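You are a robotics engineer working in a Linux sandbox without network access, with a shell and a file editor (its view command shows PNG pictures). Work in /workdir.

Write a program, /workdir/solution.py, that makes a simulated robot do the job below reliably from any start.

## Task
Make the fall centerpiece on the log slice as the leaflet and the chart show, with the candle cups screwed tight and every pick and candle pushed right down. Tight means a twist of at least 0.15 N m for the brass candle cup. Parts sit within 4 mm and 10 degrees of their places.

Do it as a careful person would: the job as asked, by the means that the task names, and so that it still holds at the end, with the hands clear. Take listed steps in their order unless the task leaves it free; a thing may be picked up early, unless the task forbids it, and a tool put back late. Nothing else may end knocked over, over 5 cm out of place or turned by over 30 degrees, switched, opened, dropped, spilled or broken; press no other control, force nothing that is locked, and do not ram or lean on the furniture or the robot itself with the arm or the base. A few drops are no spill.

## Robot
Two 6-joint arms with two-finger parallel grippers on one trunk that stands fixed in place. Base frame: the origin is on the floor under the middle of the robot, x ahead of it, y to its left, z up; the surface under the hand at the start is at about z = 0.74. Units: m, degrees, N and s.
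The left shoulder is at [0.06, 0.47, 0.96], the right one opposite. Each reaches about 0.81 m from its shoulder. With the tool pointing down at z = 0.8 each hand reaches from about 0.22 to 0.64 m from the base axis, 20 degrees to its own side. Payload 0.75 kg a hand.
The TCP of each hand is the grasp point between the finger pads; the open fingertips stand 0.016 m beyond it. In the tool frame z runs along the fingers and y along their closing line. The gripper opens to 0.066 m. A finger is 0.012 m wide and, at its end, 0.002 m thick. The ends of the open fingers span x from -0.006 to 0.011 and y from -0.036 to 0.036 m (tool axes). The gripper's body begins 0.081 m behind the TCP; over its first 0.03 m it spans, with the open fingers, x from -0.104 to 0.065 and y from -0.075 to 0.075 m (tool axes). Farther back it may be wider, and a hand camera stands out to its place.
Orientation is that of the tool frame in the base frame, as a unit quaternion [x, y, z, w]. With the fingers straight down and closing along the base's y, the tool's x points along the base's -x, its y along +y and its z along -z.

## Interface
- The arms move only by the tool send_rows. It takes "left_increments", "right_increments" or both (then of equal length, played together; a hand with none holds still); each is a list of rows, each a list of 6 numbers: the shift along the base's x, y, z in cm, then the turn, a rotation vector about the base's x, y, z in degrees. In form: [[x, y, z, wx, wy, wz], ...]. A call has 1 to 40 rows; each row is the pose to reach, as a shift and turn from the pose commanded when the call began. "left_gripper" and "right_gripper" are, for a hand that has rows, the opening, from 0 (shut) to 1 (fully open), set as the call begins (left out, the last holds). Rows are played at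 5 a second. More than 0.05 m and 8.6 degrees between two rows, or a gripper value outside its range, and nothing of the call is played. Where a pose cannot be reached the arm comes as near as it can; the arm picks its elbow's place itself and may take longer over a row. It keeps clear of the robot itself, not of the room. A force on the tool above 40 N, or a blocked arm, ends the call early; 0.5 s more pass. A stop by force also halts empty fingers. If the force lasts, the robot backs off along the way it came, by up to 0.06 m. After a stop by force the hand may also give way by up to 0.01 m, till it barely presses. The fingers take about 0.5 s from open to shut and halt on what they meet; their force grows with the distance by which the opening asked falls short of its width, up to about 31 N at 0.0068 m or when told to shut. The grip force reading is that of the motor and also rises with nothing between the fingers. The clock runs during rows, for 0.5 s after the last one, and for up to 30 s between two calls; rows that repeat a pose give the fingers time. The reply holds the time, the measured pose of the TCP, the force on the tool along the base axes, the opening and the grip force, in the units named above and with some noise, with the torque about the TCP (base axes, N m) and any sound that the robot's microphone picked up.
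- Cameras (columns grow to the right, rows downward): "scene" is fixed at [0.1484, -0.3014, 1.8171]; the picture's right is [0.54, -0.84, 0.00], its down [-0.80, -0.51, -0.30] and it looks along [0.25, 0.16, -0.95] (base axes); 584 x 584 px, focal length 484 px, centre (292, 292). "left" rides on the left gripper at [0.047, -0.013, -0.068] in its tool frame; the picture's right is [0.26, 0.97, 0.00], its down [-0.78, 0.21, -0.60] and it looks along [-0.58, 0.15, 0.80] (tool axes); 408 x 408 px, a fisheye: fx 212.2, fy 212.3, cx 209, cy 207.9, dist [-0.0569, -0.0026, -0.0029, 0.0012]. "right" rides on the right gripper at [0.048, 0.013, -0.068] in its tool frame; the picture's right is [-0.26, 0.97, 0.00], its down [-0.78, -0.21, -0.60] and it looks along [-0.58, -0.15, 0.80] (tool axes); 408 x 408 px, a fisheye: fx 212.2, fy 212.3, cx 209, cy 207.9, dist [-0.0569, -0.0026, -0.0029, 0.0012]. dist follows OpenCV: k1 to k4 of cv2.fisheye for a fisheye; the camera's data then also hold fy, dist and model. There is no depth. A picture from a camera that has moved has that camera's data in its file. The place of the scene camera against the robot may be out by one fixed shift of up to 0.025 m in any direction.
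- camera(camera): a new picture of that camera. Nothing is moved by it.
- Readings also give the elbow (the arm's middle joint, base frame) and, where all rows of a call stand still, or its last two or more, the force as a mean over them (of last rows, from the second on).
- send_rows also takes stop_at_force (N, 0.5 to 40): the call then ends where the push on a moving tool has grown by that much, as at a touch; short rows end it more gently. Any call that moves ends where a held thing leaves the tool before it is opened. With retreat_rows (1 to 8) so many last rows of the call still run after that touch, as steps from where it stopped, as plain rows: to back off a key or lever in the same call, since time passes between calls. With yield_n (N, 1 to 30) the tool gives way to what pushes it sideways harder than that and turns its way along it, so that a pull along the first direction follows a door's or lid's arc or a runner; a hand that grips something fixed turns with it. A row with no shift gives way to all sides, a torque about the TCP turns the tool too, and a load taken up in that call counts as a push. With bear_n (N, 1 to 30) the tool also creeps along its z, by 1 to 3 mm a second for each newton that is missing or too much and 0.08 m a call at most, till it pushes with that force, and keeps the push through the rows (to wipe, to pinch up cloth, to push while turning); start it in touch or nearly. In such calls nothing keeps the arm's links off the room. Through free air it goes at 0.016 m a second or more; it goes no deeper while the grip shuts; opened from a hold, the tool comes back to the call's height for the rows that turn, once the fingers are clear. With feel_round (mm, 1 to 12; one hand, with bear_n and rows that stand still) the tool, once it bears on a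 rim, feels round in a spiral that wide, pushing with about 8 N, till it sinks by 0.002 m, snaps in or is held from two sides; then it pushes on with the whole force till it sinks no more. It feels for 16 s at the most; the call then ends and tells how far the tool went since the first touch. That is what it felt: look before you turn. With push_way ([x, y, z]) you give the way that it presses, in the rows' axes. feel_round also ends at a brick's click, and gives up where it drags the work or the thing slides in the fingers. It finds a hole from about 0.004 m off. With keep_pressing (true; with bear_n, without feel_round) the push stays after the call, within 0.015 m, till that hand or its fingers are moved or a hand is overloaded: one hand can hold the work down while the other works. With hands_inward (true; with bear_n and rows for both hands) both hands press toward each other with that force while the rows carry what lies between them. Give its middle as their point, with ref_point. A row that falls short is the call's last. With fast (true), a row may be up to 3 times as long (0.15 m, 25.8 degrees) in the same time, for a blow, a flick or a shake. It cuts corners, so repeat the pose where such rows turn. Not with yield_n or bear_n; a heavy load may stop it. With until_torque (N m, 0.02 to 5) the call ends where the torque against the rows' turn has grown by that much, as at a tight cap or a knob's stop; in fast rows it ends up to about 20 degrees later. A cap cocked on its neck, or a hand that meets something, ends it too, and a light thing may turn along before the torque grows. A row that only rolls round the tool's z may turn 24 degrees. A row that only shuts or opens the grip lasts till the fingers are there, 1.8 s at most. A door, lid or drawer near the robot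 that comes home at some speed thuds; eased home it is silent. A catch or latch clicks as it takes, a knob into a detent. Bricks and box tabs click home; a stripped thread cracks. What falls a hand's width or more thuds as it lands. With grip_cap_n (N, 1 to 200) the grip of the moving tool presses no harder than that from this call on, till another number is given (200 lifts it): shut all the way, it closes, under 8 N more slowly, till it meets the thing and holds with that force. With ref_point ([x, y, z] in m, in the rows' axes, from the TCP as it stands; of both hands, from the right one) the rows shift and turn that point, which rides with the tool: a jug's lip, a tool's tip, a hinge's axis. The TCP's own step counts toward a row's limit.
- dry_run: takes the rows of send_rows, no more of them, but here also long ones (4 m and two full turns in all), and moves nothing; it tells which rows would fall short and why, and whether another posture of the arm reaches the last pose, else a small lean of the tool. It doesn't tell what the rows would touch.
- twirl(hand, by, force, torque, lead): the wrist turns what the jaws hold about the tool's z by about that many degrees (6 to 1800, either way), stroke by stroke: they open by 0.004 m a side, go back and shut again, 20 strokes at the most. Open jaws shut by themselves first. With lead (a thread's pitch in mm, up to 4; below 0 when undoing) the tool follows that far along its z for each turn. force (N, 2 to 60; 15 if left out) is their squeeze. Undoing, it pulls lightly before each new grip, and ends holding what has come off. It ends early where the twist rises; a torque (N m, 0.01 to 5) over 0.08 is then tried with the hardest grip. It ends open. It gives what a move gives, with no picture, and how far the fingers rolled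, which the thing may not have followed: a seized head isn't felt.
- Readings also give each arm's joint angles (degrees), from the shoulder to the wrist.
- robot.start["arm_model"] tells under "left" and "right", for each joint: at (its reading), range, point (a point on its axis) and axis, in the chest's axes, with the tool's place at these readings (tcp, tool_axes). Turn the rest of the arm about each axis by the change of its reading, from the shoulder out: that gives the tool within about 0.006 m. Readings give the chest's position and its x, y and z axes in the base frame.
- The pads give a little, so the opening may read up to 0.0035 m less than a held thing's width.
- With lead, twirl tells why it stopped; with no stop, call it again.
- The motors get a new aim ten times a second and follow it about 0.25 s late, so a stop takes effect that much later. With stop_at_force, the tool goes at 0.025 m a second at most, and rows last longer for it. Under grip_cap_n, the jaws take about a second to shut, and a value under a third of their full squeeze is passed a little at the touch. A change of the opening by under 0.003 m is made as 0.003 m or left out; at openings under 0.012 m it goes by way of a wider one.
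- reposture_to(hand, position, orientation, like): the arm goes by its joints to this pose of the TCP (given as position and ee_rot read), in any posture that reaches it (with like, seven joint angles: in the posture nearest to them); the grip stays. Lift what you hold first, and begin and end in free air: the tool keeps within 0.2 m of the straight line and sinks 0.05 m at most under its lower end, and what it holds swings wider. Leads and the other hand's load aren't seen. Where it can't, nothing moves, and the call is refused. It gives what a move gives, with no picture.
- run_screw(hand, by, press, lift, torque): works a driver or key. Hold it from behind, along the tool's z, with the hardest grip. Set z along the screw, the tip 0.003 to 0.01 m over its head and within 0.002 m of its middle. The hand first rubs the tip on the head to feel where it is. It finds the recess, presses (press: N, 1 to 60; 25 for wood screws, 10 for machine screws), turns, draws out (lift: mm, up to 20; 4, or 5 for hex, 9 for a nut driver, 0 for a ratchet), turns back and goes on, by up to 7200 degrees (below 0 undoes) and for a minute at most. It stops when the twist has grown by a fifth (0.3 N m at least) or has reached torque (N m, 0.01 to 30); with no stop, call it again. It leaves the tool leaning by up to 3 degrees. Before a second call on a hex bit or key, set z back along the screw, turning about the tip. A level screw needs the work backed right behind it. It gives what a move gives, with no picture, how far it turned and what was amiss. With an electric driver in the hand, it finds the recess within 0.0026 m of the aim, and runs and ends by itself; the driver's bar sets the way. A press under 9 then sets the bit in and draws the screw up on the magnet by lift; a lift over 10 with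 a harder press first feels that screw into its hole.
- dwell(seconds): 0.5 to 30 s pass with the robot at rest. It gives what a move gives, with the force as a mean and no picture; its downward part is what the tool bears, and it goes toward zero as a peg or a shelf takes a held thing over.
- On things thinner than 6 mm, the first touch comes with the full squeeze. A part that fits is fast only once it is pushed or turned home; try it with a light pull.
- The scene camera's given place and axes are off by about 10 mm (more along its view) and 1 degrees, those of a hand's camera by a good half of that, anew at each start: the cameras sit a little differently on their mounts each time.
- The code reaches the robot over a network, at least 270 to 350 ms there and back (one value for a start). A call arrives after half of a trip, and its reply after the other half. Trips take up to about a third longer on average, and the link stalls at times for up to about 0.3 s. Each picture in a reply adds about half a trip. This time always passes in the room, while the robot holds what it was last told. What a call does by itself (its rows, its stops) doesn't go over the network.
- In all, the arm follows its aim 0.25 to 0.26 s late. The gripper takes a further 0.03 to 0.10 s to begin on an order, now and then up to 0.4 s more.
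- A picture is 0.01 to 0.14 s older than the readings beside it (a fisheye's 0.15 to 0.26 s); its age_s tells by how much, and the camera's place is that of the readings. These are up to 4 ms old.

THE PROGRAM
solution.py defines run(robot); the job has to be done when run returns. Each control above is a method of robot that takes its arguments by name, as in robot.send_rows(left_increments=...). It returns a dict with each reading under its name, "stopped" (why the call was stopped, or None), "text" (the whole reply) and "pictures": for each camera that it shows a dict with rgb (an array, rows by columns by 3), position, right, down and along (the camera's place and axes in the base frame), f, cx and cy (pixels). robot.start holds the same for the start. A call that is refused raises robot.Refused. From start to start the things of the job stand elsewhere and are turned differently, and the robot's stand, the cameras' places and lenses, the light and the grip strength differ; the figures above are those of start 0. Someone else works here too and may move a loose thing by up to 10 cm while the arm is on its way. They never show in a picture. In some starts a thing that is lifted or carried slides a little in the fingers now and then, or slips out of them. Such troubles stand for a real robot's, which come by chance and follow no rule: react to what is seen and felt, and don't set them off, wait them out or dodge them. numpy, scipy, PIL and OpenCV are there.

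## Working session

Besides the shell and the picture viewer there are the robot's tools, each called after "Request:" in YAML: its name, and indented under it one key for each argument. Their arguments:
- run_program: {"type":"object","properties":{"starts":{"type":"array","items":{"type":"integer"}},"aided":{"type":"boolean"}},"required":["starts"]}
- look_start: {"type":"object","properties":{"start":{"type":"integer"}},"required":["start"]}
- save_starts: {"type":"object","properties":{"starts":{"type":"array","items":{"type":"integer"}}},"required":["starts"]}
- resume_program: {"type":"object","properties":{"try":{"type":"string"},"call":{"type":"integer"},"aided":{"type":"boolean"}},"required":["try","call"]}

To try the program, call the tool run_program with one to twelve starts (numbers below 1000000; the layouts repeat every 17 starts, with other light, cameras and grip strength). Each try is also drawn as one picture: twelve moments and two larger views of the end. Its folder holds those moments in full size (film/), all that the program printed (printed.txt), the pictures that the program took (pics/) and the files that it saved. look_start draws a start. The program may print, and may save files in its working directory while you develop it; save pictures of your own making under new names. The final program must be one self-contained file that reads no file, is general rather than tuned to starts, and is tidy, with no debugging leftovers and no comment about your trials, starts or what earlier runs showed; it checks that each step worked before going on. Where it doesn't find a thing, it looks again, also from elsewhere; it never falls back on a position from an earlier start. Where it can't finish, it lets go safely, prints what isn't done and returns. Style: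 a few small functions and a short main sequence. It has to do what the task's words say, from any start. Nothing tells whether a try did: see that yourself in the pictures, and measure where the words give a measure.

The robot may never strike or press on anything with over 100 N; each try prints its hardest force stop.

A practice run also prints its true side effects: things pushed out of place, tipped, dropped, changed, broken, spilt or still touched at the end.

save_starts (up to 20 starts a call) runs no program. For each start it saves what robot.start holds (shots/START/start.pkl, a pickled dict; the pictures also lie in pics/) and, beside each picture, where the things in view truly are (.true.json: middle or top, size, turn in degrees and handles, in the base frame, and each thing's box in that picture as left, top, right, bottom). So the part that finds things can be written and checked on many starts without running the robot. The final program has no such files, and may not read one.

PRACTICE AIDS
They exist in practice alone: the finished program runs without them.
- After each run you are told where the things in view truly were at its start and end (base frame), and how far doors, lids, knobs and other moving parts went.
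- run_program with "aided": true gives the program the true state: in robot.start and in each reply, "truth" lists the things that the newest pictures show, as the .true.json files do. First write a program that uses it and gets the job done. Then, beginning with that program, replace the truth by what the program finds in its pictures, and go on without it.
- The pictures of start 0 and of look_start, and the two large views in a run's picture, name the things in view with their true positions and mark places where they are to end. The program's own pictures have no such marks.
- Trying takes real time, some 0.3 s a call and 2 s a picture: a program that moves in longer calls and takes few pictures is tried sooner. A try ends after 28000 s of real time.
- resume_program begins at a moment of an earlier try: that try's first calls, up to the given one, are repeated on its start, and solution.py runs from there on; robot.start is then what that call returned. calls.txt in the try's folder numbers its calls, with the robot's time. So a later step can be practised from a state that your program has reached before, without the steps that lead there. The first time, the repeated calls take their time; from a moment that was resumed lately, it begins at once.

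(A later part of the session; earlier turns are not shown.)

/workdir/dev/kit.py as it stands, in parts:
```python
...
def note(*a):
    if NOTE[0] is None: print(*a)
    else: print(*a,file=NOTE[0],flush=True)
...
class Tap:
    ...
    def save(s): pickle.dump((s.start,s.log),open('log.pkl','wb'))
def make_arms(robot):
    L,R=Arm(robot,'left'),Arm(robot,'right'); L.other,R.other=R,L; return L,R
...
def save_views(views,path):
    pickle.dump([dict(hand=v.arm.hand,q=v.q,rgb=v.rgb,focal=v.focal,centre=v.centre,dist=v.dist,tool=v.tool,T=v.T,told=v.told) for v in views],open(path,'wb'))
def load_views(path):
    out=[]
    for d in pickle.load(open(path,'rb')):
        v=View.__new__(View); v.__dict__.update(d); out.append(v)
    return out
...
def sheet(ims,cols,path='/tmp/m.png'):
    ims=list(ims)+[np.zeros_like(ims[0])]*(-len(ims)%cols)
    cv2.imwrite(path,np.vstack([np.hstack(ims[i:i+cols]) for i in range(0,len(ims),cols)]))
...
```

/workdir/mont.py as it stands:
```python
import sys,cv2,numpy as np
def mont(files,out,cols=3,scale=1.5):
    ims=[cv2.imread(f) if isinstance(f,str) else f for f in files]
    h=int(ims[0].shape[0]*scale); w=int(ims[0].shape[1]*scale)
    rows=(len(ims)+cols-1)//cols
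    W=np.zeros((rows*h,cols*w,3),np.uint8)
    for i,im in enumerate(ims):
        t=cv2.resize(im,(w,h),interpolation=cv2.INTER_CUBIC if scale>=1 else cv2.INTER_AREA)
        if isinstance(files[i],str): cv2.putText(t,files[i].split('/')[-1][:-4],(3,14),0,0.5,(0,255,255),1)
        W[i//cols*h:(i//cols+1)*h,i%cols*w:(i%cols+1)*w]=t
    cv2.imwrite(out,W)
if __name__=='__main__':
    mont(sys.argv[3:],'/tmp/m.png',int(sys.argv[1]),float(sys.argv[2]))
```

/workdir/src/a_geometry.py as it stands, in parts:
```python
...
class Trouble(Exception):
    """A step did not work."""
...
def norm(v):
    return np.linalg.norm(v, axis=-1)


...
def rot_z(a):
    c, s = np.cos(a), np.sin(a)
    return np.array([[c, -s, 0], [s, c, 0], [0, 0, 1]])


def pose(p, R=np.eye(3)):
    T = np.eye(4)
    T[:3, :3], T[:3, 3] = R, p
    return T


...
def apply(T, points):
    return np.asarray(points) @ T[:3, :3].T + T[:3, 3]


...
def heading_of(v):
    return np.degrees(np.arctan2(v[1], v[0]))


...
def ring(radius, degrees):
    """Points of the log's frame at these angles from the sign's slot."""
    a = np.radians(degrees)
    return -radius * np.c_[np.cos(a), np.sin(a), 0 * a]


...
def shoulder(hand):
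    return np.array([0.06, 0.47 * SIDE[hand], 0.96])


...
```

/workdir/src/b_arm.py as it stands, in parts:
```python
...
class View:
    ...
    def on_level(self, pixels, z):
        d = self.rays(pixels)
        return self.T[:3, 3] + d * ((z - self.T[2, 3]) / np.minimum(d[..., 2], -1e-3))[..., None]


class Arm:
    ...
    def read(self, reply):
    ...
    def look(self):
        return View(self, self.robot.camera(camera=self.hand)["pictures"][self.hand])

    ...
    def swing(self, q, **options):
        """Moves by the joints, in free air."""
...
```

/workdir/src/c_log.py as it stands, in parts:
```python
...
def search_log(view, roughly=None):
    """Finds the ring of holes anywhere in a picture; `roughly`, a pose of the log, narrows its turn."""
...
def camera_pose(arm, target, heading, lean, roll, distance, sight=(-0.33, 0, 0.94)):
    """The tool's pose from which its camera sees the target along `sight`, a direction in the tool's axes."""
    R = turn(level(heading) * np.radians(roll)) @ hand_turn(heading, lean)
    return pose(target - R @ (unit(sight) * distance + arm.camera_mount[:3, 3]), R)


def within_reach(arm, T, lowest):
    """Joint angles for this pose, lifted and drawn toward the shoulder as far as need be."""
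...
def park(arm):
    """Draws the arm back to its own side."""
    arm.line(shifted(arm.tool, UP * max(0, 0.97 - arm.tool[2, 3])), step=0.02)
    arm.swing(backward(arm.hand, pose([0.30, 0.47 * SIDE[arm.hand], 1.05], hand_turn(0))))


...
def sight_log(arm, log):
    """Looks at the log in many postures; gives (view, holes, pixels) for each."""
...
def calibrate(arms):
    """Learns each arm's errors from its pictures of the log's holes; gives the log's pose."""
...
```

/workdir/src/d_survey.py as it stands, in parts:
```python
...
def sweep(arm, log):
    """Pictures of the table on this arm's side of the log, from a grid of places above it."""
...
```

```bash
cd /workdir; cat src/c_log.py src/d_survey.py; cat dev/kit.py; cat solution.py; ls dev runs | head -80
```

```text
# ---------------------------------------------- the log, and calibration on it

def dark_spots(rgb):
    """Middles of the small dark spots that have bare wood all round them."""
    rgb = rgb.astype(np.float32)
    grey = rgb @ np.float32([0.5, 0.4, 0.1])
    ground = cv2.morphologyEx(cv2.GaussianBlur(grey, (0, 0), 0.7), cv2.MORPH_CLOSE, disc(11))
    count, labels, stats, _ = cv2.connectedComponentsWithStats(((grey < 0.7 * ground) & (ground > 45)).astype(np.uint8))
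    spots = []
    for i in range(1, count):
        x, y, w, h, area = stats[i]
        if area < 3 or max(w, h) > 44 or min(x, y) < 4 or max(x + w, y + h) > len(grey) - 4:
            continue
        box = np.s_[y - 4:y + h + 4, x - 4:x + w + 4]
        spot = (labels[box] == i).astype(np.uint8)
        near, wider, widest = (cv2.dilate(spot, np.ones((n, n), np.uint8)) > 0 for n in (3, 5, 7))
        rim, rim_grey = rgb[box][widest & ~wider], grey[box][widest & ~wider]
        wood = (rim[:, 0] > 1.15 * rim[:, 2]) & (rim[:, 1] > 0.66 * rim[:, 0]) & (rim_grey > 0.7 * np.median(rim_grey))
        weight = np.clip(0.85 - grey[box] / (np.median(rim_grey) + 1), 0, 0.6) * near
        if wood.mean() > 0.95 and weight.max() > 0.2:
            rows, columns = np.mgrid[box]
            spots.append([np.average(columns, weights=weight), np.average(rows, weights=weight)])
    return np.array(spots).reshape(-1, 2)


def disc(radius):
    return cv2.getStructuringElement(cv2.MORPH_ELLIPSE, (2 * radius + 1, 2 * radius + 1))


def match_holes(view, spots, log, gates=(12, 6, 2), stiffness=(10, 3)):
    """Pairs spots with the log's holes, from a rough pose: the pose, the holes' numbers, their pixels."""
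    x, weights = np.zeros(6), np.repeat(stiffness, 3)
    for gate in gates:
        gaps = norm(view.project(apply(log @ pose6(x), HOLES))[:, None] - spots[None])
        holes = np.flatnonzero(gaps.min(1, initial=1e3) < gate)
        if len(holes) < 3:
            return log, holes[:0], spots[:0]
        seen = spots[gaps[holes].argmin(1)]
        x = least_squares(lambda x: np.r_[(view.project(apply(log @ pose6(x), HOLES[holes])) - seen).ravel(),
                                          x * weights], x, loss="soft_l1", f_scale=0.5).x
    good = norm(view.project(apply(log @ pose6(x), HOLES[holes])) - seen) < 0.8
    return log @ pose6(x), holes[good], seen[good]


def search_log(view, roughly=None):
    """Finds the ring of holes anywhere in a picture; `roughly`, a pose of the log, narrows its turn."""
    spots = dark_spots(view.rgb)
    flat = view.on_level(spots, LOG_Z)
    guesses = []
    for a in flat:
        for b in flat:
            half = norm(b - a) / 2
            if 0.04 < half < 0.118:
                centre = (a + b) / 2 + np.cross(UP, unit(b - a)) * np.sqrt(0.12 ** 2 - half ** 2)
                guesses.append((np.maximum(0, 1 - np.abs(norm(flat - centre) - 0.12) / 0.015).sum(), centre, a))
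    best = (None, [], [])
    for _, centre, spot in sorted(guesses, key=lambda g: -g[0])[:3]:
        for hole in HOLES:
            R = rot_z(np.radians(heading_of(spot - centre) - heading_of(hole)))
            if roughly is None or angle(R[:, 0], roughly[:3, 0]) < 14:
                best = max(best, match_holes(view, spots, pose(centre, R), (16, 8, 3, 2)), key=lambda m: len(m[1]))
    return best


def camera_pose(arm, target, heading, lean, roll, distance, sight=(-0.33, 0, 0.94)):
    """The tool's pose from which its camera sees the target along `sight`, a direction in the tool's axes."""
    R = turn(level(heading) * np.radians(roll)) @ hand_turn(heading, lean)
    return pose(target - R @ (unit(sight) * distance + arm.camera_mount[:3, 3]), R)


def within_reach(arm, T, lowest):
    """Joint angles for this pose, lifted and drawn toward the shoulder as far as need be."""
    T = shifted(T, UP * max(0, lowest - T[2, 3]))
    for _ in range(40):
        q = reach(arm.hand, T)
        if q is not None:
            return q
        T = shifted(T, 0.01 * unit(shoulder(arm.hand) - T[:3, 3]) * [1, 1, 0])
    return None


def park(arm):
    """Draws the arm back to its own side."""
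    arm.line(shifted(arm.tool, UP * max(0, 0.97 - arm.tool[2, 3])), step=0.02)
    arm.swing(backward(arm.hand, pose([0.30, 0.47 * SIDE[arm.hand], 1.05], hand_turn(0))))


def find_log(arm):
    for x, y, heading in ((0.38, 0.14, 0), (0.34, 0.05, -40), (0.44, 0.25, -70), (0.30, 0.22, -90), (0.32, 0.1, 30)):
        side = SIDE[arm.hand]
        arm.swing(within_reach(arm, pose([x, y * side, 1.0], hand_turn(heading * side, -5)), 1.0), rest=3)
        log, holes, _ = search_log(arm.look())
        if len(holes) >= 9 and 0 in holes:
            return pose(np.r_[log[:2, 3], LOG_Z], rot_z(np.radians(heading_of(log[:3, 0]))))
    raise Trouble("the log slice is not to be seen")


CALIBRATION_POSES = (
    (0, 0, 0, 0.26), (0, 30, 0, 0.30), (40, 25, 15, 0.24), (80, 0, 25, 0.22), (115, -20, 0, 0.25),
    (70, -25, -15, 0.30), (30, -20, 0, 0.22), (0, 5, -30, 0.24), (0, 35, 0, 0.22), (0, 5, 30, 0.24),
    (-30, -20, 0, 0.32), (-70, -25, 15, 0.22), (-115, -20, 0, 0.28), (-80, 0, -25, 0.24), (-40, 25, -15, 0.22),
    (0, 15, 0, 0.36))


def sight_log(arm, log):
    """Looks at the log in many postures; gives (view, holes, pixels) for each."""
    sightings = []
    outward = heading_of(log[:3, 3] - shoulder(arm.hand))
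    for heading, lean, roll, distance in CALIBRATION_POSES:
        q = within_reach(arm, camera_pose(arm, log[:3, 3], outward + heading, lean, roll, distance), 0.93)
        if q is not None:
            arm.swing(q, rest=3)
            view = arm.look()
            _, holes, pixels = search_log(view, log)
            if len(holes) >= 6:
                sightings.append((view, holes, pixels))
    if len(sightings) < 8:
        raise Trouble("the %s camera saw too little of the log" % arm.hand)
    return sightings


def fit_arms(arms, sightings, log):
    """Fits both arms' errors and the log's place to the sightings; gives the log's pose and each one's misfit."""
    def unpack(x):
        models = {arm: Arm.USUAL + Arm.SPREAD * m for arm, m in zip(arms, x[3:].reshape(2, -1))}
        return models, log @ pose([0.05 * x[0], 0.05 * x[1], 0], rot_z(0.2 * x[2]))

    def misfits(x):
        models, place = unpack(x)
        return [(view.project(apply(place, HOLES[holes]), view.poses(models[view.arm])[1]) - pixels).ravel()
                for view, holes, pixels in sightings]

    x = np.r_[0, 0, 0, np.concatenate([(arm.model - Arm.USUAL) / Arm.SPREAD for arm in arms])]
    for loss in ("soft_l1", "cauchy"):
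        x = least_squares(lambda x: np.concatenate(misfits(x) + [0.7 * x]), x, loss=loss, max_nfev=40).x
    models, place = unpack(x)
    for arm in arms:
        arm.model = models[arm]
    return place, np.array([np.std(m) for m in misfits(x)])


def calibrate(arms):
    """Learns each arm's errors from its pictures of the log's holes; gives the log's pose."""
    sightings = []
    for arm in arms:
        park(arm.other)
        log = find_log(arm)
        sightings += sight_log(arm, log)
    log, misfits = fit_arms(arms, sightings, log)
    note("calibration", misfits.round(2), log[:3, 3], heading_of(log[:3, 0]), [arm.model for arm in arms])
    if np.median(misfits) > 0.8:
        raise Trouble("the arms could not be calibrated")
    return log
# ------------------------------------------------------------------ survey

def sweep(arm, log):
    """Pictures of the table on this arm's side of the log, from a grid of places above it."""
    views, side = [], SIDE[arm.hand]
    for row, y in enumerate((0.10, 0.22, 0.34, 0.46)):
        for x in (-0.15, -0.05, 0.05, 0.15)[::(-1) ** row]:
            target = np.r_[log[:2, 3] + [x, y * side], TABLE_Z]
            outward = target - shoulder(arm.hand)
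            lean = np.clip(90 * (norm(outward[:2]) - 0.38), -12, 25)
            q = within_reach(arm, camera_pose(arm, target, heading_of(outward), lean, 0, 0.33, (-0.15, 0, 1)), 1.0)
            if q is not None:
                arm.swing(q, rest=3)
                views.append(arm.look())
    return views
"""development glue: loads the source parts, records every call"""
import glob,pickle,time,numpy as np
np.set_printoptions(precision=4,suppress=True,linewidth=170)
NOTE=[None]
def note(*a):
    if NOTE[0] is None: print(*a)
    else: print(*a,file=NOTE[0],flush=True)
for _f in sorted(glob.glob('/workdir/src/*.py')): exec(compile(open(_f).read(),_f,'exec'))
class Tap:
    def __init__(s,robot):
        s._r=robot; s.start=robot.start; s.Refused=robot.Refused; s.n=0; s.log=[]; s.truth=robot.start.get('truth'); NOTE[0]=open('notes.txt','w')
    def __getattr__(s,name):
        def f(**k):
            r=getattr(s._r,name)(**k); s.n+=name!='dry_run' or 1
            if r.get('stopped'): note('   [%d stopped: %s]'%(s.n,r['stopped']))
            s.log.append((name,k,{a:b for a,b in r.items()})); 
            if r.get('truth'): s.truth=r['truth']
            return r
        return f
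    def save(s): pickle.dump((s.start,s.log),open('log.pkl','wb'))
def make_arms(robot):
    L,R=Arm(robot,'left'),Arm(robot,'right'); L.other,R.other=R,L; return L,R
def extra(r):
    return ' | '.join(l for l in r['text'].split('\n') if not l.startswith(('left_','right_','chest','time_s','left joints','right joints')))
def resume(robot,path):
    robot=Tap(robot); L,R=make_arms(robot); s=pickle.load(open(path,'rb')); L.model,R.model=s[:2]
    return robot,L,R,s[2]
def snap(arm,name):
    v=arm.look(); cv2.imwrite(name+'.png',v.rgb[...,::-1]); return v
def st(arm,tag='',pt=(0,0,0)):
    note(tag,'p',(apply(arm.tool,pt)*1e3).round(1),'tilt %.1f'%angle(arm.tool[:3,2],-UP),'F',arm.force,'Tq',arm.reply[arm.hand+'_ft_torque'],'w',arm.width,arm.reply[arm.hand+'_grip_force'],extra(arm.reply))
def save_views(views,path):
    pickle.dump([dict(hand=v.arm.hand,q=v.q,rgb=v.rgb,focal=v.focal,centre=v.centre,dist=v.dist,tool=v.tool,T=v.T,told=v.told) for v in views],open(path,'wb'))
def load_views(path):
    out=[]
    for d in pickle.load(open(path,'rb')):
        v=View.__new__(View); v.__dict__.update(d); out.append(v)
    return out
def ortho(v,x0,x1,y0,y1,z,res=0.001):
    xs=np.arange(x1,x0,-res); ys=np.arange(y1,y0,-res)
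    P=np.zeros((len(xs),len(ys),3)); P[...,0]=xs[:,None]; P[...,1]=ys[None]; P[...,2]=z
    px=v.project(P).astype(np.float32)
    return cv2.remap(v.rgb,px[...,0],px[...,1],cv2.INTER_CUBIC)[...,::-1].copy()
def crop(v,p,half=0.04,n=300,up=UP):
    d=unit(p-v.T[:3,3]); a=np.cross(d,up)
    if norm(a)<0.2: a=np.cross(d,[1,0,0])
    a=unit(a); b=np.cross(d,a); s=np.linspace(-half,half,n)
    P=p+s[None,:,None]*a+s[:,None,None]*b
    px=v.project(P).astype(np.float32)
    return cv2.remap(v.rgb,px[...,0],px[...,1],cv2.INTER_CUBIC)[...,::-1].copy()
def sheet(ims,cols,path='/tmp/m.png'):
    ims=list(ims)+[np.zeros_like(ims[0])]*(-len(ims)%cols)
    cv2.imwrite(path,np.vstack([np.hstack(ims[i:i+cols]) for i in range(0,len(ims),cols)]))
KK=np.array([73,285,244,40,70,8.])
def cmdq(arm,q,n=3,**o):
    A,B=forward(arm.hand,arm.aim),forward(arm.hand,q); row=np.r_[100*(B[:3,3]-A[:3,3]),np.degrees(turn_vector(B[:3,:3]@A[:3,:3].T))]
    r=arm.rows([row/2]+[row]*n,**o); arm.aim=q; return r
def tru(robot,name,near):
    c=[t for t in robot.truth if name in t['name']]
    if not c: return None
    t=min(c,key=lambda t:norm(np.array(t['centre'])-near))
    return t if norm(np.array(t['centre'])-near)<0.05 else None
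def trus(robot,name,near):
    t=tru(robot,name,near); return None if t is None else (t['centre'],t['tilt'],t['foot_top_z'])
import sys,re; sys.path.insert(0,'/workdir/dev')
from kit import *
def run(robot):
    robot=Tap(robot); L,R=make_arms(robot)
    try:
        log=calibrate([L,R]); pickle.dump((L.model,R.model,log),open('state.pkl','wb')); note('CALL',robot.n)
        views=sweep(R,log); park(R); views+=sweep(L,log); park(L)
        save_views(views,'views.pkl'); note('END',robot.n)
    finally: robot.save()
dev:
__pycache__
base.py
geo.py
kit.py
pnp.py

runs:
002_start14
003_start0
004_start0
004_start4
004_start7
005_start0
005_start7
006_start0
007_start0
008_start0
009_start0
010_start0
011_start0
012_start0
013_start0
014_start0
015_start0
016_start0
017_start0
018_start0
019_start0
020_start0
021_start0
022_start0
023_start0
023_start1
023_start10
023_start13
023_start15
023_start2
023_start4
023_start7
023_start8
```

```bash
cd /workdir; python3 mont.py 2 0.9 start0/pics/000_scene.png shots/4/pics/*scene*.png shots/13/pics/*scene*.png shots/15/pics/*scene*.png; ls shots/4 shots/4/pics; python3 - <<'E'
import json
d=json.load(open(__import__('glob').glob('/workdir/shots/4/pics/*scene*.true.json')[0]))
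print(type(d), len(d)); 
for t in (d if isinstance(d,list) else d.get('things',d)): print(t)
E
```

```text
shots/4:
pics
start.pkl

shots/4/pics:
000_left.json
000_left.png
000_left.true.json
000_right.json
000_right.png
000_right.true.json
000_scene.json
000_scene.png
000_scene.true.json
<class 'dict'> 2
{'name': 'drilled log slice', 'centre': [0.459, -0.132, 0.76], 'size': [0.299, 0.299, 0.04], 'yaw': -89.0, 'tilt': 0, 'foot_top_z': [0.74, 0.78], 'box': [265, 249, 401, 384]}
{'name': 'green hydrangea pick', 'centre': [0.55, -0.348, 0.783], 'size': [0.045, 0.045, 0.069], 'yaw': -90.0, 'tilt': 0, 'foot_top_z': [0.748, 0.817], 'box': [420, 258, 441, 279]}
{'name': 'orange pumpkin pick', 'centre': [0.55, -0.42, 0.782], 'size': [0.043, 0.044, 0.067], 'yaw': -43.0, 'tilt': 0, 'foot_top_z': [0.748, 0.815], 'box': [452, 258, 473, 278]}
{'name': 'red rose pick', 'centre': [0.59, -0.559, 0.753], 'size': [0.05, 0.049, 0.058], 'yaw': -17.0, 'tilt': 64, 'foot_top_z': [0.713, 0.793], 'box': [503, 246, 524, 266]}
{'name': 'pine cone pick', 'centre': [0.477, -0.347, 0.787], 'size': [0.044, 0.044, 0.078], 'yaw': 51.0, 'tilt': 3, 'foot_top_z': [0.747, 0.827], 'box': [422, 290, 444, 311]}
{'name': 'orange pumpkin pick', 'centre': [0.542, -0.583, 0.774], 'size': [0.043, 0.044, 0.067], 'yaw': -23.0, 'tilt': 0, 'foot_top_z': [0.74, 0.807], 'box': [525, 260, 546, 279]}
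{'name': 'white rose pick', 'centre': [0.479, -0.421, 0.777], 'size': [0.05, 0.049, 0.058], 'yaw': 145.0, 'tilt': 2, 'foot_top_z': [0.747, 0.807], 'box': [456, 287, 479, 311]}
{'name': 'white rose pick', 'centre': [0.48, 0.098, 0.777], 'size': [0.05, 0.049, 0.058], 'yaw': -168.0, 'tilt': 3, 'foot_top_z': [0.746, 0.808], 'box': [216, 296, 239, 317]}
{'name': 'orange pumpkin pick', 'centre': [0.596, 0.302, 0.774], 'size': [0.043, 0.044, 0.067], 'yaw': 39.0, 'tilt': 0, 'foot_top_z': [0.74, 0.807], 'box': [127, 251, 147, 270]}
{'name': 'pine cone pick', 'centre': [0.55, 0.097, 0.787], 'size': [0.044, 0.044, 0.078], 'yaw': -74.0, 'tilt': 1, 'foot_top_z': [0.747, 0.826], 'box': [217, 264, 237, 285]}
{'name': 'red rose pick', 'centre': [0.387, 0.231, 0.753], 'size': [0.05, 0.049, 0.058], 'yaw': 152.0, 'tilt': 64, 'foot_top_z': [0.713, 0.793], 'box': [160, 351, 180, 362]}
{'name': 'orange pumpkin pick', 'centre': [0.429, 0.187, 0.757], 'size': [0.043, 0.044, 0.067], 'yaw': -21.0, 'tilt': 62, 'foot_top_z': [0.715, 0.8]}
{'name': 'green hydrangea pick', 'centre': [0.55, 0.17, 0.783], 'size': [0.045, 0.045, 0.069], 'yaw': 67.0, 'tilt': 0, 'foot_top_z': [0.748, 0.817], 'box': [187, 266, 204, 287]}
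{'name': 'little chalk sign', 'centre': [0.621, 0.17, 0.782], 'size': [0.058, 0.006, 0.067], 'yaw': -90.0, 'tilt': 2, 'foot_top_z': [0.748, 0.815], 'box': [179, 241, 209, 251]}
{'name': 'yellow taper candle', 'centre': [0.622, -0.42, 0.807], 'size': [0.021, 0.021, 0.119], 'yaw': -90.0, 'tilt': 0, 'foot_top_z': [0.748, 0.867], 'box': [451, 223, 472, 245]}
{'name': 'yellow taper candle', 'centre': [0.622, 0.098, 0.807], 'size': [0.021, 0.021, 0.119], 'yaw': -90.0, 'tilt': 0, 'foot_top_z': [0.748, 0.867], 'box': [219, 232, 233, 253]}
```

View /tmp/m.png

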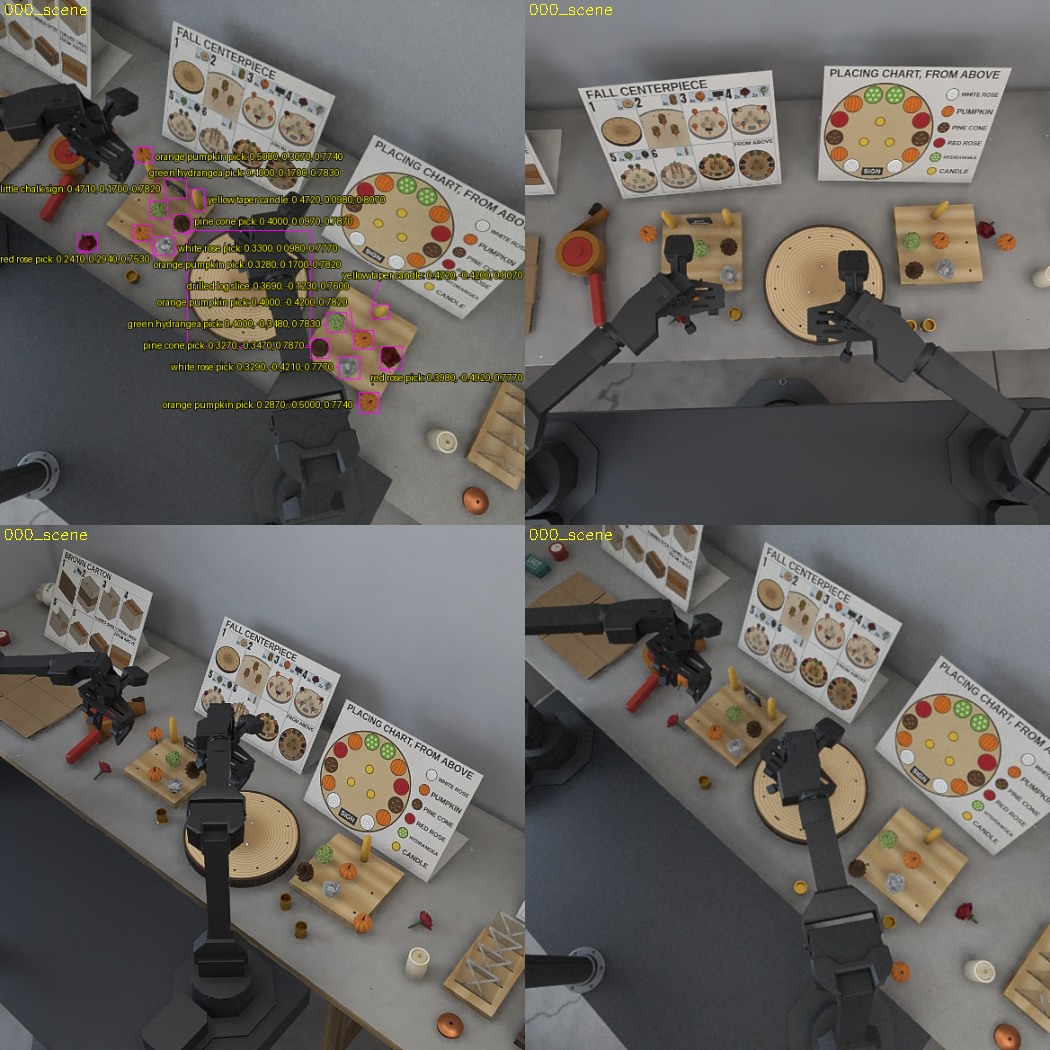

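```bash
cd /workdir; cat > dev/truth.py <<'E'
import json,glob,numpy as np
def things(s):
    out=[]
    for f in sorted(glob.glob(f'/workdir/shots/{s%17}/pics/*.true.json')):
        d=json.load(open(f))
        for k,v in d.items():
            if isinstance(v,list):
                for t in v:
                    if isinstance(t,dict) and 'centre' in t and not any(u['name']==t['name'] and np.linalg.norm(np.subtract(u['centre'],t['centre']))<0.004 for u in out): out.append(t)
    return out
E
python3 - <<'E'
import sys; sys.path.insert(0,'/workdir/dev')
from kit import *; from truth import things
for s in range(17):
    th=things(s); lg=[t for t in th if 'log' in t['name']][0]
    T=pose(lg['centre'],rot_z(np.radians(lg['yaw']+90)))
    H=apply(T,HOLES); S=apply(T,ring(0.042,[60,180,-60]))
    dl=norm((H-shoulder('left'))[:,:2]); dr=norm((H-shoulder('right'))[:,:2])
    sl=norm((S-shoulder('left'))[:,:2]); sr=norm((S-shoulder('right'))[:,:2])
    f=lambda a:' '.join('%2d'%round(100*x) for x in a)
    print('%2d'%s,lg['centre'][:2],'slot',f([dl[0],dr[0]]),'| Rholes R',f(dr[1:7]),'| Lholes L',f(dl[7:]),'R',f(dr[7:]),'| studs L',f(sl),'R',f(sr))
import pickle
m=pickle.load(open('shots/0/start.pkl','rb'))['arm_model']['left']
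print([j['range'] for j in m['joints']] if 'joints' in m else m)
E
```

```text
 0 [0.369, -0.123] slot 61 40 | Rholes R 35 35 37 42 47 53 | Lholes L 56 55 56 61 66 71 R 47 52 56 58 58 56 | studs L 69 69 63 R 42 49 48
 1 [0.487, -0.07] slot 62 50 | Rholes R 47 47 51 56 61 66 | Lholes L 58 57 59 64 69 75 R 56 62 67 70 71 69 | studs L 71 71 65 R 55 62 60
 2 [0.342, -0.114] slot 62 38 | Rholes R 34 34 37 42 48 53 | Lholes L 56 53 53 57 62 67 R 44 50 54 57 57 56 | studs L 68 66 61 R 41 48 47
 3 [0.375, -0.057] slot 56 46 | Rholes R 41 40 42 47 53 58 | Lholes L 51 49 51 55 61 66 R 52 57 61 64 64 62 | studs L 64 64 57 R 48 55 54
 4 [0.459, -0.132] slot 67 44 | Rholes R 40 41 45 50 56 60 | Lholes L 62 60 62 66 72 77 R 50 55 60 63 64 63 | studs L 74 75 68 R 48 56 53
 5 [0.376, -0.015] slot 51 51 | Rholes R 45 43 45 49 54 60 | Lholes L 47 46 49 53 59 64 R 57 62 66 67 67 64 | studs L 60 61 54 R 51 58 58
 6 [0.382, -0.018] slot 52 50 | Rholes R 45 43 45 49 55 60 | Lholes L 47 47 49 54 59 64 R 57 62 66 67 67 65 | studs L 60 61 54 R 51 58 58
 7 [0.43, 0.032] slot 50 56 | Rholes R 52 50 52 57 62 68 | Lholes L 46 46 48 53 59 64 R 63 68 72 74 74 72 | studs L 59 60 53 R 58 65 64
 8 [0.454, -0.096] slot 63 46 | Rholes R 43 43 46 51 57 62 | Lholes L 58 57 59 63 69 74 R 53 58 63 65 66 65 | studs L 71 71 65 R 50 57 55
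 9 [0.491, -0.022] slot 58 55 | Rholes R 51 50 53 58 63 68 | Lholes L 54 54 57 62 67 72 R 62 67 71 74 74 72 | studs L 67 68 61 R 58 65 64
10 [0.484, -0.074] slot 63 50 | Rholes R 46 47 50 55 61 66 | Lholes L 58 57 59 64 69 75 R 56 61 66 69 70 69 | studs L 71 72 65 R 54 61 59
11 [0.382, -0.08] slot 59 44 | Rholes R 39 39 42 46 52 57 | Lholes L 54 52 53 57 63 68 R 50 56 60 62 62 61 | studs L 66 66 60 R 46 53 52
12 [0.486, -0.033] slot 58 54 | Rholes R 50 49 52 56 62 67 | Lholes L 54 54 58 63 68 73 R 61 66 70 73 73 71 | studs L 67 69 62 R 57 64 63
13 [0.436, -0.186] slot 71 38 | Rholes R 35 36 40 46 51 56 | Lholes L 65 64 65 69 74 80 R 44 50 54 58 59 58 | studs L 78 78 71 R 43 51 48
14 [0.461, -0.077] slot 62 48 | Rholes R 44 45 48 53 59 63 | Lholes L 57 56 58 62 68 73 R 54 60 64 67 68 67 | studs L 70 70 64 R 52 59 57
15 [0.436, -0.062] slot 59 48 | Rholes R 44 44 47 51 57 62 | Lholes L 54 53 55 60 65 71 R 55 60 64 67 67 66 | studs L 67 68 61 R 51 58 57
16 [0.457, -0.07] slot 62 48 | Rholes R 45 45 49 54 60 64 | Lholes L 57 55 57 61 66 72 R 54 59 64 67 68 67 | studs L 69 69 63 R 52 60 57
{'at': [41.16, 10.32, 0.0, 86.11, 0.01, 84.86, 40.93], 'range': [[-175.0, 175.0], [-104.0, 70.0], [0.0, 0.0], [2.0, 178.0], [-175.0, 175.0], [-105.0, 126.0], [-175.0, 175.0]], 'point': [[0.06, 0.47, -0.048], [0.06, 0.47, 0.0], [0.06, 0.47, 0.0], [0.1446, 0.3961, 0.2845], [0.2942, 0.2653, 0.2621], [0.369, 0.1999, 0.2509], [0.3672, 0.2014, 0.1462]], 'axis': [[0.0, 0.0, -1.0], [0.6581, 0.7529, 0.0], [0.0, 0.0, 0.0], [0.6581, 0.7529, 0.0], [-0.7482, 0.654, 0.1119], [0.6581, 0.7529, -0.0001], [0.0169, -0.0146, 0.9998]], 'slides': [False, False, False, False, False, False, False], 'tcp': [0.3657, 0.2028, 0.0512], 'tool_axes': [[-0.9999, 0.003, 0.0162], [0.0033, 0.9999, 0.0146], [-0.0161, 0.0146,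 -0.9998]]}
```

```bash
cd /workdir; python3 - <<'E'
import re
s=open('src/c_log.py').read()
a=s.index('def find_log'); b=s.index('CALIBRATION_POSES = (')
s=s[:a]+'''def flat(log):
    return pose(np.r_[log[:2, 3], LOG_Z], rot_z(np.radians(heading_of(log[:3, 0]))))


def find_log(arm):
    """Looks about for the log's ring of holes, then squarely at it; gives the log's rough pose."""
    for x, y in ((0.42, -0.08), (0.42, 0.05), (0.42, -0.22), (0.30, -0.08), (0.54, -0.08)):
        target = np.array([x, y, LOG_Z])
        for distance in (0.36, 0.28, 0.32):
            outward = heading_of(target - shoulder(arm.hand))
            arm.swing(within_reach(arm, camera_pose(arm, target, outward, 10, 0, distance), 0.95), rest=3)
            log, holes, _ = search_log(arm.look())
            if len(holes) >= 11 and 0 in holes:
                return flat(log)
            if len(holes) < 5:
                break
            target = flat(log)[:3, 3]
    raise Trouble("the log slice is not to be seen")


'''+s[b:]
s=s.replace('''    sightings = []
    for arm in arms:
        park(arm.other)
        log = find_log(arm)
        sightings += sight_log(arm, log)
''','''    sightings, log = [], None
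    for arm in arms:
        park(arm.other)
        log = find_log(arm) if log is None else log
        sightings += sight_log(arm, log)
''')
s=s.replace("    flat = view.on_level(spots, LOG_Z)\n    guesses = []\n    for a in flat:\n        for b in flat:","    places = view.on_level(spots, LOG_Z)\n    guesses = []\n    for a in places:\n        for b in places:").replace("norm(flat - centre)","norm(places - centre)")
open('src/c_log.py','w').write(s)
E
python3 - <<'E'
import sys; sys.path.insert(0,'/workdir/dev')
from kit import *; from truth import things
for s in range(17):
    th=things(s); lg=np.array([t for t in th if 'log' in t['name']][0]['centre'])
    o=[]
    for t in th:
        if ('pick' in t['name'] or 'sign' in t['name'] or 'candle' in t['name']) and (abs(t['foot_top_z'][0]-0.747)>0.003):
            c=np.array(t['centre']); d=c-lg
            o.append('%s(%d,%d)t%d'%(t['name'].split()[0][:3],100*d[0],100*d[1],t['tilt']))
    print(s,' '.join(o))
E
```

```text
0 ora(-8,-37)t0 ora(13,43)t0 red(-12,41)t64
1 red(10,-43)t64 pin(-14,-13)t95 ora(-5,-40)t2 ora(5,40)t0 red(-15,35)t67
2 red(5,-45)t64 ora(-9,-40)t62 ora(7,43)t0 red(-11,36)t64
3 ora(0,-41)t0 red(-6,38)t64
4 red(13,-42)t64 ora(8,-45)t0 ora(13,43)t0 red(-7,36)t64 ora(-3,31)t62
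5 ora(-7,-44)t0 red(-16,40)t67
6 red(4,-43)t67 ora(4,41)t0 red(-4,40)t13
7 red(11,-42)t30 ora(-8,-55)t125 ora(8,39)t0
8 red(10,-43)t67 ora(-9,-23)t125 ora(15,45)t0 red(-4,45)t66
9 red(11,-43)t67 ora(-5,-38)t2 ora(11,44)t0 red(-9,40)t67
10 red(13,-46)t67 pin(-5,-16)t124 ora(-2,-40)t4 ora(7,40)t0
11 red(6,-44)t64 ora(-5,-37)t62 ora(8,42)t0 red(-9,44)t64 ora(-4,31)t2
12 red(9,-41)t67 ora(6,43)t0 red(-2,43)t61
13 red(7,-48)t67 ora(-2,-39)t4 ora(11,43)t1 red(-7,45)t64
14 red(15,-49)t67 ora(1,-41)t0 whi(-1,22)t5 ora(8,44)t0 red(-9,41)t67 ora(-3,29)t0
15 red(0,-48)t64 pin(-8,-22)t0 ora(-19,-43)t0 ora(0,48)t97 red(-10,39)t67
16 ora(-5,-41)t0 ora(5,42)t66 red(-5,40)t67
```

```bash
cd /workdir; sed -i 's/(0.10, 0.22, 0.34, 0.46)/(0.10, 0.23, 0.36, 0.49)/; s/(-0.15, -0.05, 0.05, 0.15)/(-0.18, -0.07, 0.04, 0.15)/' src/d_survey.py
cat > solution.py <<'E'
import sys,re; sys.path.insert(0,'/workdir/dev')
from kit import *
def run(robot):
    robot=Tap(robot); L,R=make_arms(robot)
    try:
        log=calibrate([R,L]); pickle.dump((L.model,R.model,log),open('state.pkl','wb')); note('CALL',robot.n)
        views=sweep(L,log); park(L); views+=sweep(R,log); park(R)
        save_views(views,'views.pkl'); note('END',robot.n)
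    finally: robot.save()
E
```

```text
(no output)
```

Request:
run_program:
  starts: [4,8,9,10,13,15]
  aided: true

```text
start 4: the program ran to its end; ended at 270 s after 138 calls; force stops 0; side effects: none; picture: runs/024_start4/film.png
truly, at the start (base frame, m): drilled log slice middle [0.459, -0.132, 0.76], turned -89.0 degrees; green hydrangea pick middle [0.55, -0.348, 0.783], turned -90.0 degrees; orange pumpkin pick middle [0.55, -0.42, 0.782], turned -43.0 degrees; red rose pick middle [0.59, -0.559, 0.753], turned -17.0 degrees; pine cone pick middle [0.477, -0.347, 0.787], turned 51.0 degrees; orange pumpkin pick middle [0.542, -0.583, 0.774], turned -23.0 degrees; white rose pick middle [0.479, -0.421, 0.777], turned 145.0 degrees; white rose pick middle [0.48, 0.098, 0.777], turned -168.0 degrees; orange pumpkin pick middle [0.596, 0.302, 0.774], turned 39.0 degrees; pine cone pick middle [0.55, 0.097, 0.787], turned -74.0 degrees; red rose pick middle [0.387, 0.231, 0.753], turned 152.0 degrees; orange pumpkin pick middle [0.429, 0.187, 0.757], turned -21.0 degrees; green hydrangea pick middle [0.55, 0.17, 0.783], turned 67.0 degrees; little chalk sign middle [0.621, 0.17, 0.782], turned -90.0 degrees; yellow taper candle middle [0.622, -0.42, 0.807], turned -90.0 degrees; yellow taper candle middle [0.622, 0.098, 0.807], turned -90.0 degrees
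truly, at the end (base frame, m): drilled log slice middle [0.459, -0.132, 0.76], turned -89.0 degrees; green hydrangea pick middle [0.55, -0.348, 0.783], turned -90.0 degrees; orange pumpkin pick middle [0.55, -0.42, 0.782], turned -43.0 degrees; red rose pick middle [0.59, -0.559, 0.753], turned -17.0 degrees; pine cone pick middle [0.477, -0.347, 0.787], turned 51.0 degrees; orange pumpkin pick middle [0.542, -0.583, 0.774], turned -23.0 degrees; white rose pick middle [0.479, -0.421, 0.777], turned 145.0 degrees; white rose pick middle [0.48, 0.098, 0.777], turned -168.0 degrees; orange pumpkin pick middle [0.596, 0.302, 0.774], turned 39.0 degrees; pine cone pick middle [0.55, 0.097, 0.787], turned -74.0 degrees; red rose pick middle [0.387, 0.231, 0.753], turned 152.0 degrees; orange pumpkin pick middle [0.429, 0.187, 0.757], turned -21.0 degrees; green hydrangea pick middle [0.55, 0.17, 0.783], turned 67.0 degrees; little chalk sign middle [0.621, 0.17, 0.782], turned -90.0 degrees; yellow taper candle middle [0.622, -0.42, 0.807], turned -90.0 degrees; yellow taper candle middle [0.622, 0.098, 0.807], turned -90.0 degrees

start 8: the program ran to its end; ended at 266 s after 138 calls; force stops 0; side effects: none; picture: runs/024_start8/film.png
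truly, at the start (base frame, m): drilled log slice middle [0.454, -0.096, 0.76], turned -90.0 degrees; green hydrangea pick middle [0.5, -0.298, 0.783], turned -90.0 degrees; orange pumpkin pick middle [0.5, -0.37, 0.782], turned -43.0 degrees; red rose pick middle [0.555, -0.528, 0.753], turned -9.0 degrees; pine cone pick middle [0.427, -0.296, 0.787], turned 51.0 degrees; orange pumpkin pick middle [0.364, -0.331, 0.764], turned 135.0 degrees; white rose pick middle [0.43, -0.371, 0.777], turned 145.0 degrees; white rose pick middle [0.43, 0.148, 0.777], turned -168.0 degrees; orange pumpkin pick middle [0.611, 0.356, 0.774], turned -40.0 degrees; pine cone pick middle [0.5, 0.147, 0.787], turned -74.0 degrees; red rose pick middle [0.406, 0.355, 0.752], turned 106.0 degrees; orange pumpkin pick middle [0.428, 0.22, 0.782], turned 20.0 degrees; green hydrangea pick middle [0.5, 0.22, 0.783], turned 67.0 degrees; little chalk sign middle [0.571, 0.22, 0.782], turned -90.0 degrees; yellow taper candle middle [0.572, -0.37, 0.807], turned -90.0 degrees; yellow taper candle middle [0.572, 0.148, 0.807], turned -90.0 degrees
truly, at the end (base frame, m): drilled log slice middle [0.454, -0.096, 0.76], turned -90.0 degrees; green hydrangea pick middle [0.5, -0.298, 0.783], turned -90.0 degrees; orange pumpkin pick middle [0.5, -0.37, 0.782], turned -43.0 degrees; red rose pick middle [0.555, -0.528, 0.753], turned -9.0 degrees; pine cone pick middle [0.427, -0.296, 0.787], turned 51.0 degrees; orange pumpkin pick middle [0.364, -0.331, 0.764], turned 135.0 degrees; white rose pick middle [0.43, -0.371, 0.777], turned 145.0 degrees; white rose pick middle [0.43, 0.148, 0.777], turned -168.0 degrees; orange pumpkin pick middle [0.611, 0.356, 0.774], turned -40.0 degrees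; pine cone pick middle [0.5, 0.147, 0.787], turned -74.0 degrees; red rose pick middle [0.406, 0.355, 0.752], turned 106.0 degrees; orange pumpkin pick middle [0.428, 0.22, 0.782], turned 20.0 degrees; green hydrangea pick middle [0.5, 0.22, 0.783], turned 67.0 degrees; little chalk sign middle [0.571, 0.22, 0.782], turned -90.0 degrees; yellow taper candle middle [0.572, -0.37, 0.807], turned -90.0 degrees; yellow taper candle middle [0.572, 0.148, 0.807], turned -90.0 degrees

start 9: the program ran to its end; ended at 263 s after 140 calls; force stops 0; side effects: none; picture: runs/024_start9/film.png
truly, at the start (base frame, m): drilled log slice middle [0.491, -0.022, 0.76], turned -94.0 degrees; green hydrangea pick middle [0.55, -0.248, 0.783], turned -90.0 degrees; orange pumpkin pick middle [0.55, -0.32, 0.782], turned -43.0 degrees; red rose pick middle [0.607, -0.454, 0.753], turned -93.0 degrees; pine cone pick middle [0.477, -0.246, 0.787], turned 51.0 degrees; orange pumpkin pick middle [0.439, -0.405, 0.774], turned -39.0 degrees; white rose pick middle [0.48, -0.321, 0.777], turned 145.0 degrees; white rose pick middle [0.48, 0.198, 0.777], turned -168.0 degrees; orange pumpkin pick middle [0.606, 0.424, 0.774], turned 160.0 degrees; pine cone pick middle [0.55, 0.197, 0.787], turned -74.0 degrees; red rose pick middle [0.4, 0.378, 0.753], turned 57.0 degrees; orange pumpkin pick middle [0.478, 0.27, 0.782], turned 20.0 degrees; green hydrangea pick middle [0.55, 0.27, 0.783], turned 67.0 degrees; little chalk sign middle [0.621, 0.27, 0.782], turned -90.0 degrees; yellow taper candle middle [0.622, -0.32, 0.807], turned -90.0 degrees; yellow taper candle middle [0.622, 0.198, 0.807], turned -90.0 degrees
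truly, at the end (base frame, m): drilled log slice middle [0.491, -0.022, 0.76], turned -94.0 degrees; green hydrangea pick middle [0.55, -0.248, 0.783], turned -90.0 degrees; orange pumpkin pick middle [0.55, -0.32, 0.782], turned -43.0 degrees; red rose pick middle [0.607, -0.454, 0.753], turned -93.0 degrees; pine cone pick middle [0.477, -0.246, 0.787], turned 51.0 degrees; orange pumpkin pick middle [0.439, -0.405, 0.774], turned -39.0 degrees; white rose pick middle [0.48, -0.321, 0.777], turned 145.0 degrees; white rose pick middle [0.48, 0.198, 0.777], turned -168.0 degrees; orange pumpkin pick middle [0.606, 0.424, 0.774], turned 160.0 degrees; pine cone pick middle [0.55, 0.197, 0.787], turned -74.0 degrees; red rose pick middle [0.4, 0.378, 0.753], turned 57.0 degrees; orange pumpkin pick middle [0.478, 0.27, 0.782], turned 20.0 degrees; green hydrangea pick middle [0.55, 0.27, 0.783], turned 67.0 degrees; little chalk sign middle [0.621, 0.27, 0.782], turned -90.0 degrees; yellow taper candle middle [0.622, -0.32, 0.807], turned -90.0 degrees; yellow taper candle middle [0.622, 0.198, 0.807], turned -90.0 degrees

start 10: the program ran to its end; ended at 279 s after 140 calls; force stops 0; side effects: none; picture: runs/024_start10/film.png
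truly, at the start (base frame, m): drilled log slice middle [0.484, -0.074, 0.76], turned -89.0 degrees; green hydrangea pick middle [0.55, -0.298, 0.783], turned -90.0 degrees; orange pumpkin pick middle [0.55, -0.37, 0.782], turned -43.0 degrees; red rose pick middle [0.622, -0.535, 0.753], turned 64.0 degrees; pine cone pick middle [0.43, -0.235, 0.769], turned 124.0 degrees; orange pumpkin pick middle [0.463, -0.475, 0.774], turned -105.0 degrees; white rose pick middle [0.479, -0.371, 0.777], turned 145.0 degrees; white rose pick middle [0.48, 0.148, 0.777], turned -168.0 degrees; orange pumpkin pick middle [0.559, 0.326, 0.774], turned -152.0 degrees; pine cone pick middle [0.551, 0.147, 0.787], turned -74.0 degrees; red rose pick middle [0.476, 0.293, 0.777], turned -27.0 degrees; orange pumpkin pick middle [0.478, 0.22, 0.782], turned 20.0 degrees; green hydrangea pick middle [0.55, 0.22, 0.783], turned 67.0 degrees; little chalk sign middle [0.621, 0.22, 0.782], turned -90.0 degrees; yellow taper candle middle [0.622, -0.37, 0.807], turned -90.0 degrees; yellow taper candle middle [0.622, 0.148, 0.807], turned -90.0 degrees
truly, at the end (base frame, m): drilled log slice middle [0.484, -0.074, 0.76], turned -89.0 degrees; green hydrangea pick middle [0.55, -0.298, 0.783], turned -90.0 degrees; orange pumpkin pick middle [0.55, -0.37, 0.782], turned -43.0 degrees; red rose pick middle [0.622, -0.535, 0.753], turned 64.0 degrees; pine cone pick middle [0.43, -0.235, 0.769], turned 124.0 degrees; orange pumpkin pick middle [0.463, -0.475, 0.774], turned -105.0 degrees; white rose pick middle [0.479, -0.371, 0.777], turned 145.0 degrees; white rose pick middle [0.48, 0.148, 0.777], turned -168.0 degrees; orange pumpkin pick middle [0.559, 0.326, 0.774], turned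 -152.0 degrees; pine cone pick middle [0.551, 0.147, 0.787], turned -74.0 degrees; red rose pick middle [0.476, 0.293, 0.777], turned -27.0 degrees; orange pumpkin pick middle [0.478, 0.22, 0.782], turned 20.0 degrees; green hydrangea pick middle [0.55, 0.22, 0.783], turned 67.0 degrees; little chalk sign middle [0.621, 0.22, 0.782], turned -90.0 degrees; yellow taper candle middle [0.622, -0.37, 0.807], turned -90.0 degrees; yellow taper candle middle [0.622, 0.148, 0.807], turned -90.0 degrees

start 13: the program ran to its end; ended at 274 s after 138 calls; force stops 0; side effects: none; picture: runs/024_start13/film.png
truly, at the start (base frame, m): drilled log slice middle [0.436, -0.186, 0.76], turned -89.0 degrees; green hydrangea pick middle [0.5, -0.398, 0.783], turned -90.0 degrees; orange pumpkin pick middle [0.5, -0.47, 0.782], turned -43.0 degrees; red rose pick middle [0.512, -0.668, 0.753], turned -135.0 degrees; pine cone pick middle [0.427, -0.397, 0.787], turned 51.0 degrees; orange pumpkin pick middle [0.408, -0.578, 0.774], turned -62.0 degrees; white rose pick middle [0.429, -0.471, 0.777], turned 145.0 degrees; white rose pick middle [0.43, 0.048, 0.777], turned -168.0 degrees; orange pumpkin pick middle [0.548, 0.245, 0.774], turned -20.0 degrees; pine cone pick middle [0.5, 0.047, 0.787], turned -74.0 degrees; red rose pick middle [0.36, 0.27, 0.753], turned -154.0 degrees; orange pumpkin pick middle [0.428, 0.12, 0.782], turned 20.0 degrees; green hydrangea pick middle [0.5, 0.12, 0.783], turned 67.0 degrees; little chalk sign middle [0.571, 0.12, 0.782], turned -90.0 degrees; yellow taper candle middle [0.572, -0.47, 0.807], turned -90.0 degrees; yellow taper candle middle [0.572, 0.048, 0.807], turned -90.0 degrees
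truly, at the end (base frame, m): drilled log slice middle [0.436, -0.186, 0.76], turned -89.0 degrees; green hydrangea pick middle [0.5, -0.398, 0.783], turned -90.0 degrees; orange pumpkin pick middle [0.5, -0.47, 0.782], turned -43.0 degrees; red rose pick middle [0.512, -0.668, 0.753], turned -135.0 degrees; pine cone pick middle [0.427, -0.397, 0.787], turned 51.0 degrees; orange pumpkin pick middle [0.408, -0.578, 0.774], turned -62.0 degrees; white rose pick middle [0.429, -0.471, 0.777], turned 145.0 degrees; white rose pick middle [0.43, 0.048, 0.777], turned -168.0 degrees; orange pumpkin pick middle [0.548, 0.245, 0.774], turned -20.0 degrees; pine cone pick middle [0.5, 0.047, 0.787], turned -74.0 degrees; red rose pick middle [0.36, 0.27, 0.753], turned -154.0 degrees; orange pumpkin pick middle [0.428, 0.12, 0.782], turned 20.0 degrees; green hydrangea pick middle [0.5, 0.12, 0.783], turned 67.0 degrees; little chalk sign middle [0.571, 0.12, 0.782], turned -90.0 degrees; yellow taper candle middle [0.572, -0.47, 0.807], turned -90.0 degrees; yellow taper candle middle [0.572, 0.048, 0.807], turned -90.0 degrees

start 15: the program ran to its end; ended at 258 s after 138 calls; force stops 0; side effects: none; picture: runs/024_start15/film.png
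truly, at the start (base frame, m): drilled log slice middle [0.436, -0.062, 0.76], turned -91.0 degrees; green hydrangea pick middle [0.45, -0.298, 0.783], turned -90.0 degrees; orange pumpkin pick middle [0.45, -0.37, 0.782], turned -43.0 degrees; red rose pick middle [0.442, -0.547, 0.753], turned -51.0 degrees; pine cone pick middle [0.347, -0.286, 0.779], turned -109.0 degrees; orange pumpkin pick middle [0.237, -0.497, 0.774], turned -150.0 degrees; white rose pick middle [0.379, -0.371, 0.777], turned 145.0 degrees; white rose pick middle [0.38, 0.148, 0.777], turned -168.0 degrees; orange pumpkin pick middle [0.438, 0.424, 0.762], turned 63.0 degrees; pine cone pick middle [0.451, 0.147, 0.787], turned -74.0 degrees; red rose pick middle [0.334, 0.336, 0.753], turned -5.0 degrees; orange pumpkin pick middle [0.378, 0.22, 0.782], turned 20.0 degrees; green hydrangea pick middle [0.45, 0.22, 0.783], turned 67.0 degrees; little chalk sign middle [0.521, 0.22, 0.782], turned -90.0 degrees; yellow taper candle middle [0.522, -0.37, 0.807], turned -90.0 degrees; yellow taper candle middle [0.522, 0.148, 0.807], turned -90.0 degrees
truly, at the end (base frame, m): drilled log slice middle [0.436, -0.062, 0.76], turned -91.0 degrees; green hydrangea pick middle [0.45, -0.298, 0.783], turned -90.0 degrees; orange pumpkin pick middle [0.45, -0.37, 0.782], turned -43.0 degrees; red rose pick middle [0.442, -0.547, 0.753], turned -51.0 degrees; pine cone pick middle [0.347, -0.286, 0.779], turned -109.0 degrees; orange pumpkin pick middle [0.237, -0.497, 0.774], turned -150.0 degrees; white rose pick middle [0.379, -0.371, 0.777], turned 145.0 degrees; white rose pick middle [0.38, 0.148, 0.777], turned -168.0 degrees; orange pumpkin pick middle [0.438, 0.424, 0.762], turned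 63.0 degrees; pine cone pick middle [0.451, 0.147, 0.787], turned -74.0 degrees; red rose pick middle [0.334, 0.336, 0.753], turned -5.0 degrees; orange pumpkin pick middle [0.378, 0.22, 0.782], turned 20.0 degrees; green hydrangea pick middle [0.45, 0.22, 0.783], turned 67.0 degrees; little chalk sign middle [0.521, 0.22, 0.782], turned -90.0 degrees; yellow taper candle middle [0.522, -0.37, 0.807], turned -90.0 degrees; yellow taper candle middle [0.522, 0.148, 0.807], turned -90.0 degrees
```

```bash
cd /workdir; grep -h -E "CALL|END" runs/024*/notes.txt | tr '\n' ' '; python3 - <<'E'
import sys; sys.path.insert(0,'/workdir/dev')
from kit import *
v=load_views('runs/024_start4/views.pkl'); print(len(v))
sheet([cv2.resize(v[i].rgb[...,::-1],(340,340),interpolation=cv2.INTER_AREA) for i in (1,3,4,5,6,9,11,13,18,20,22,27)],4)
E
```

```text
CALL 72 END 140 CALL 70 END 138 CALL 70 END 138 CALL 70 END 138 CALL 70 END 138 CALL 72 END 140 32
```

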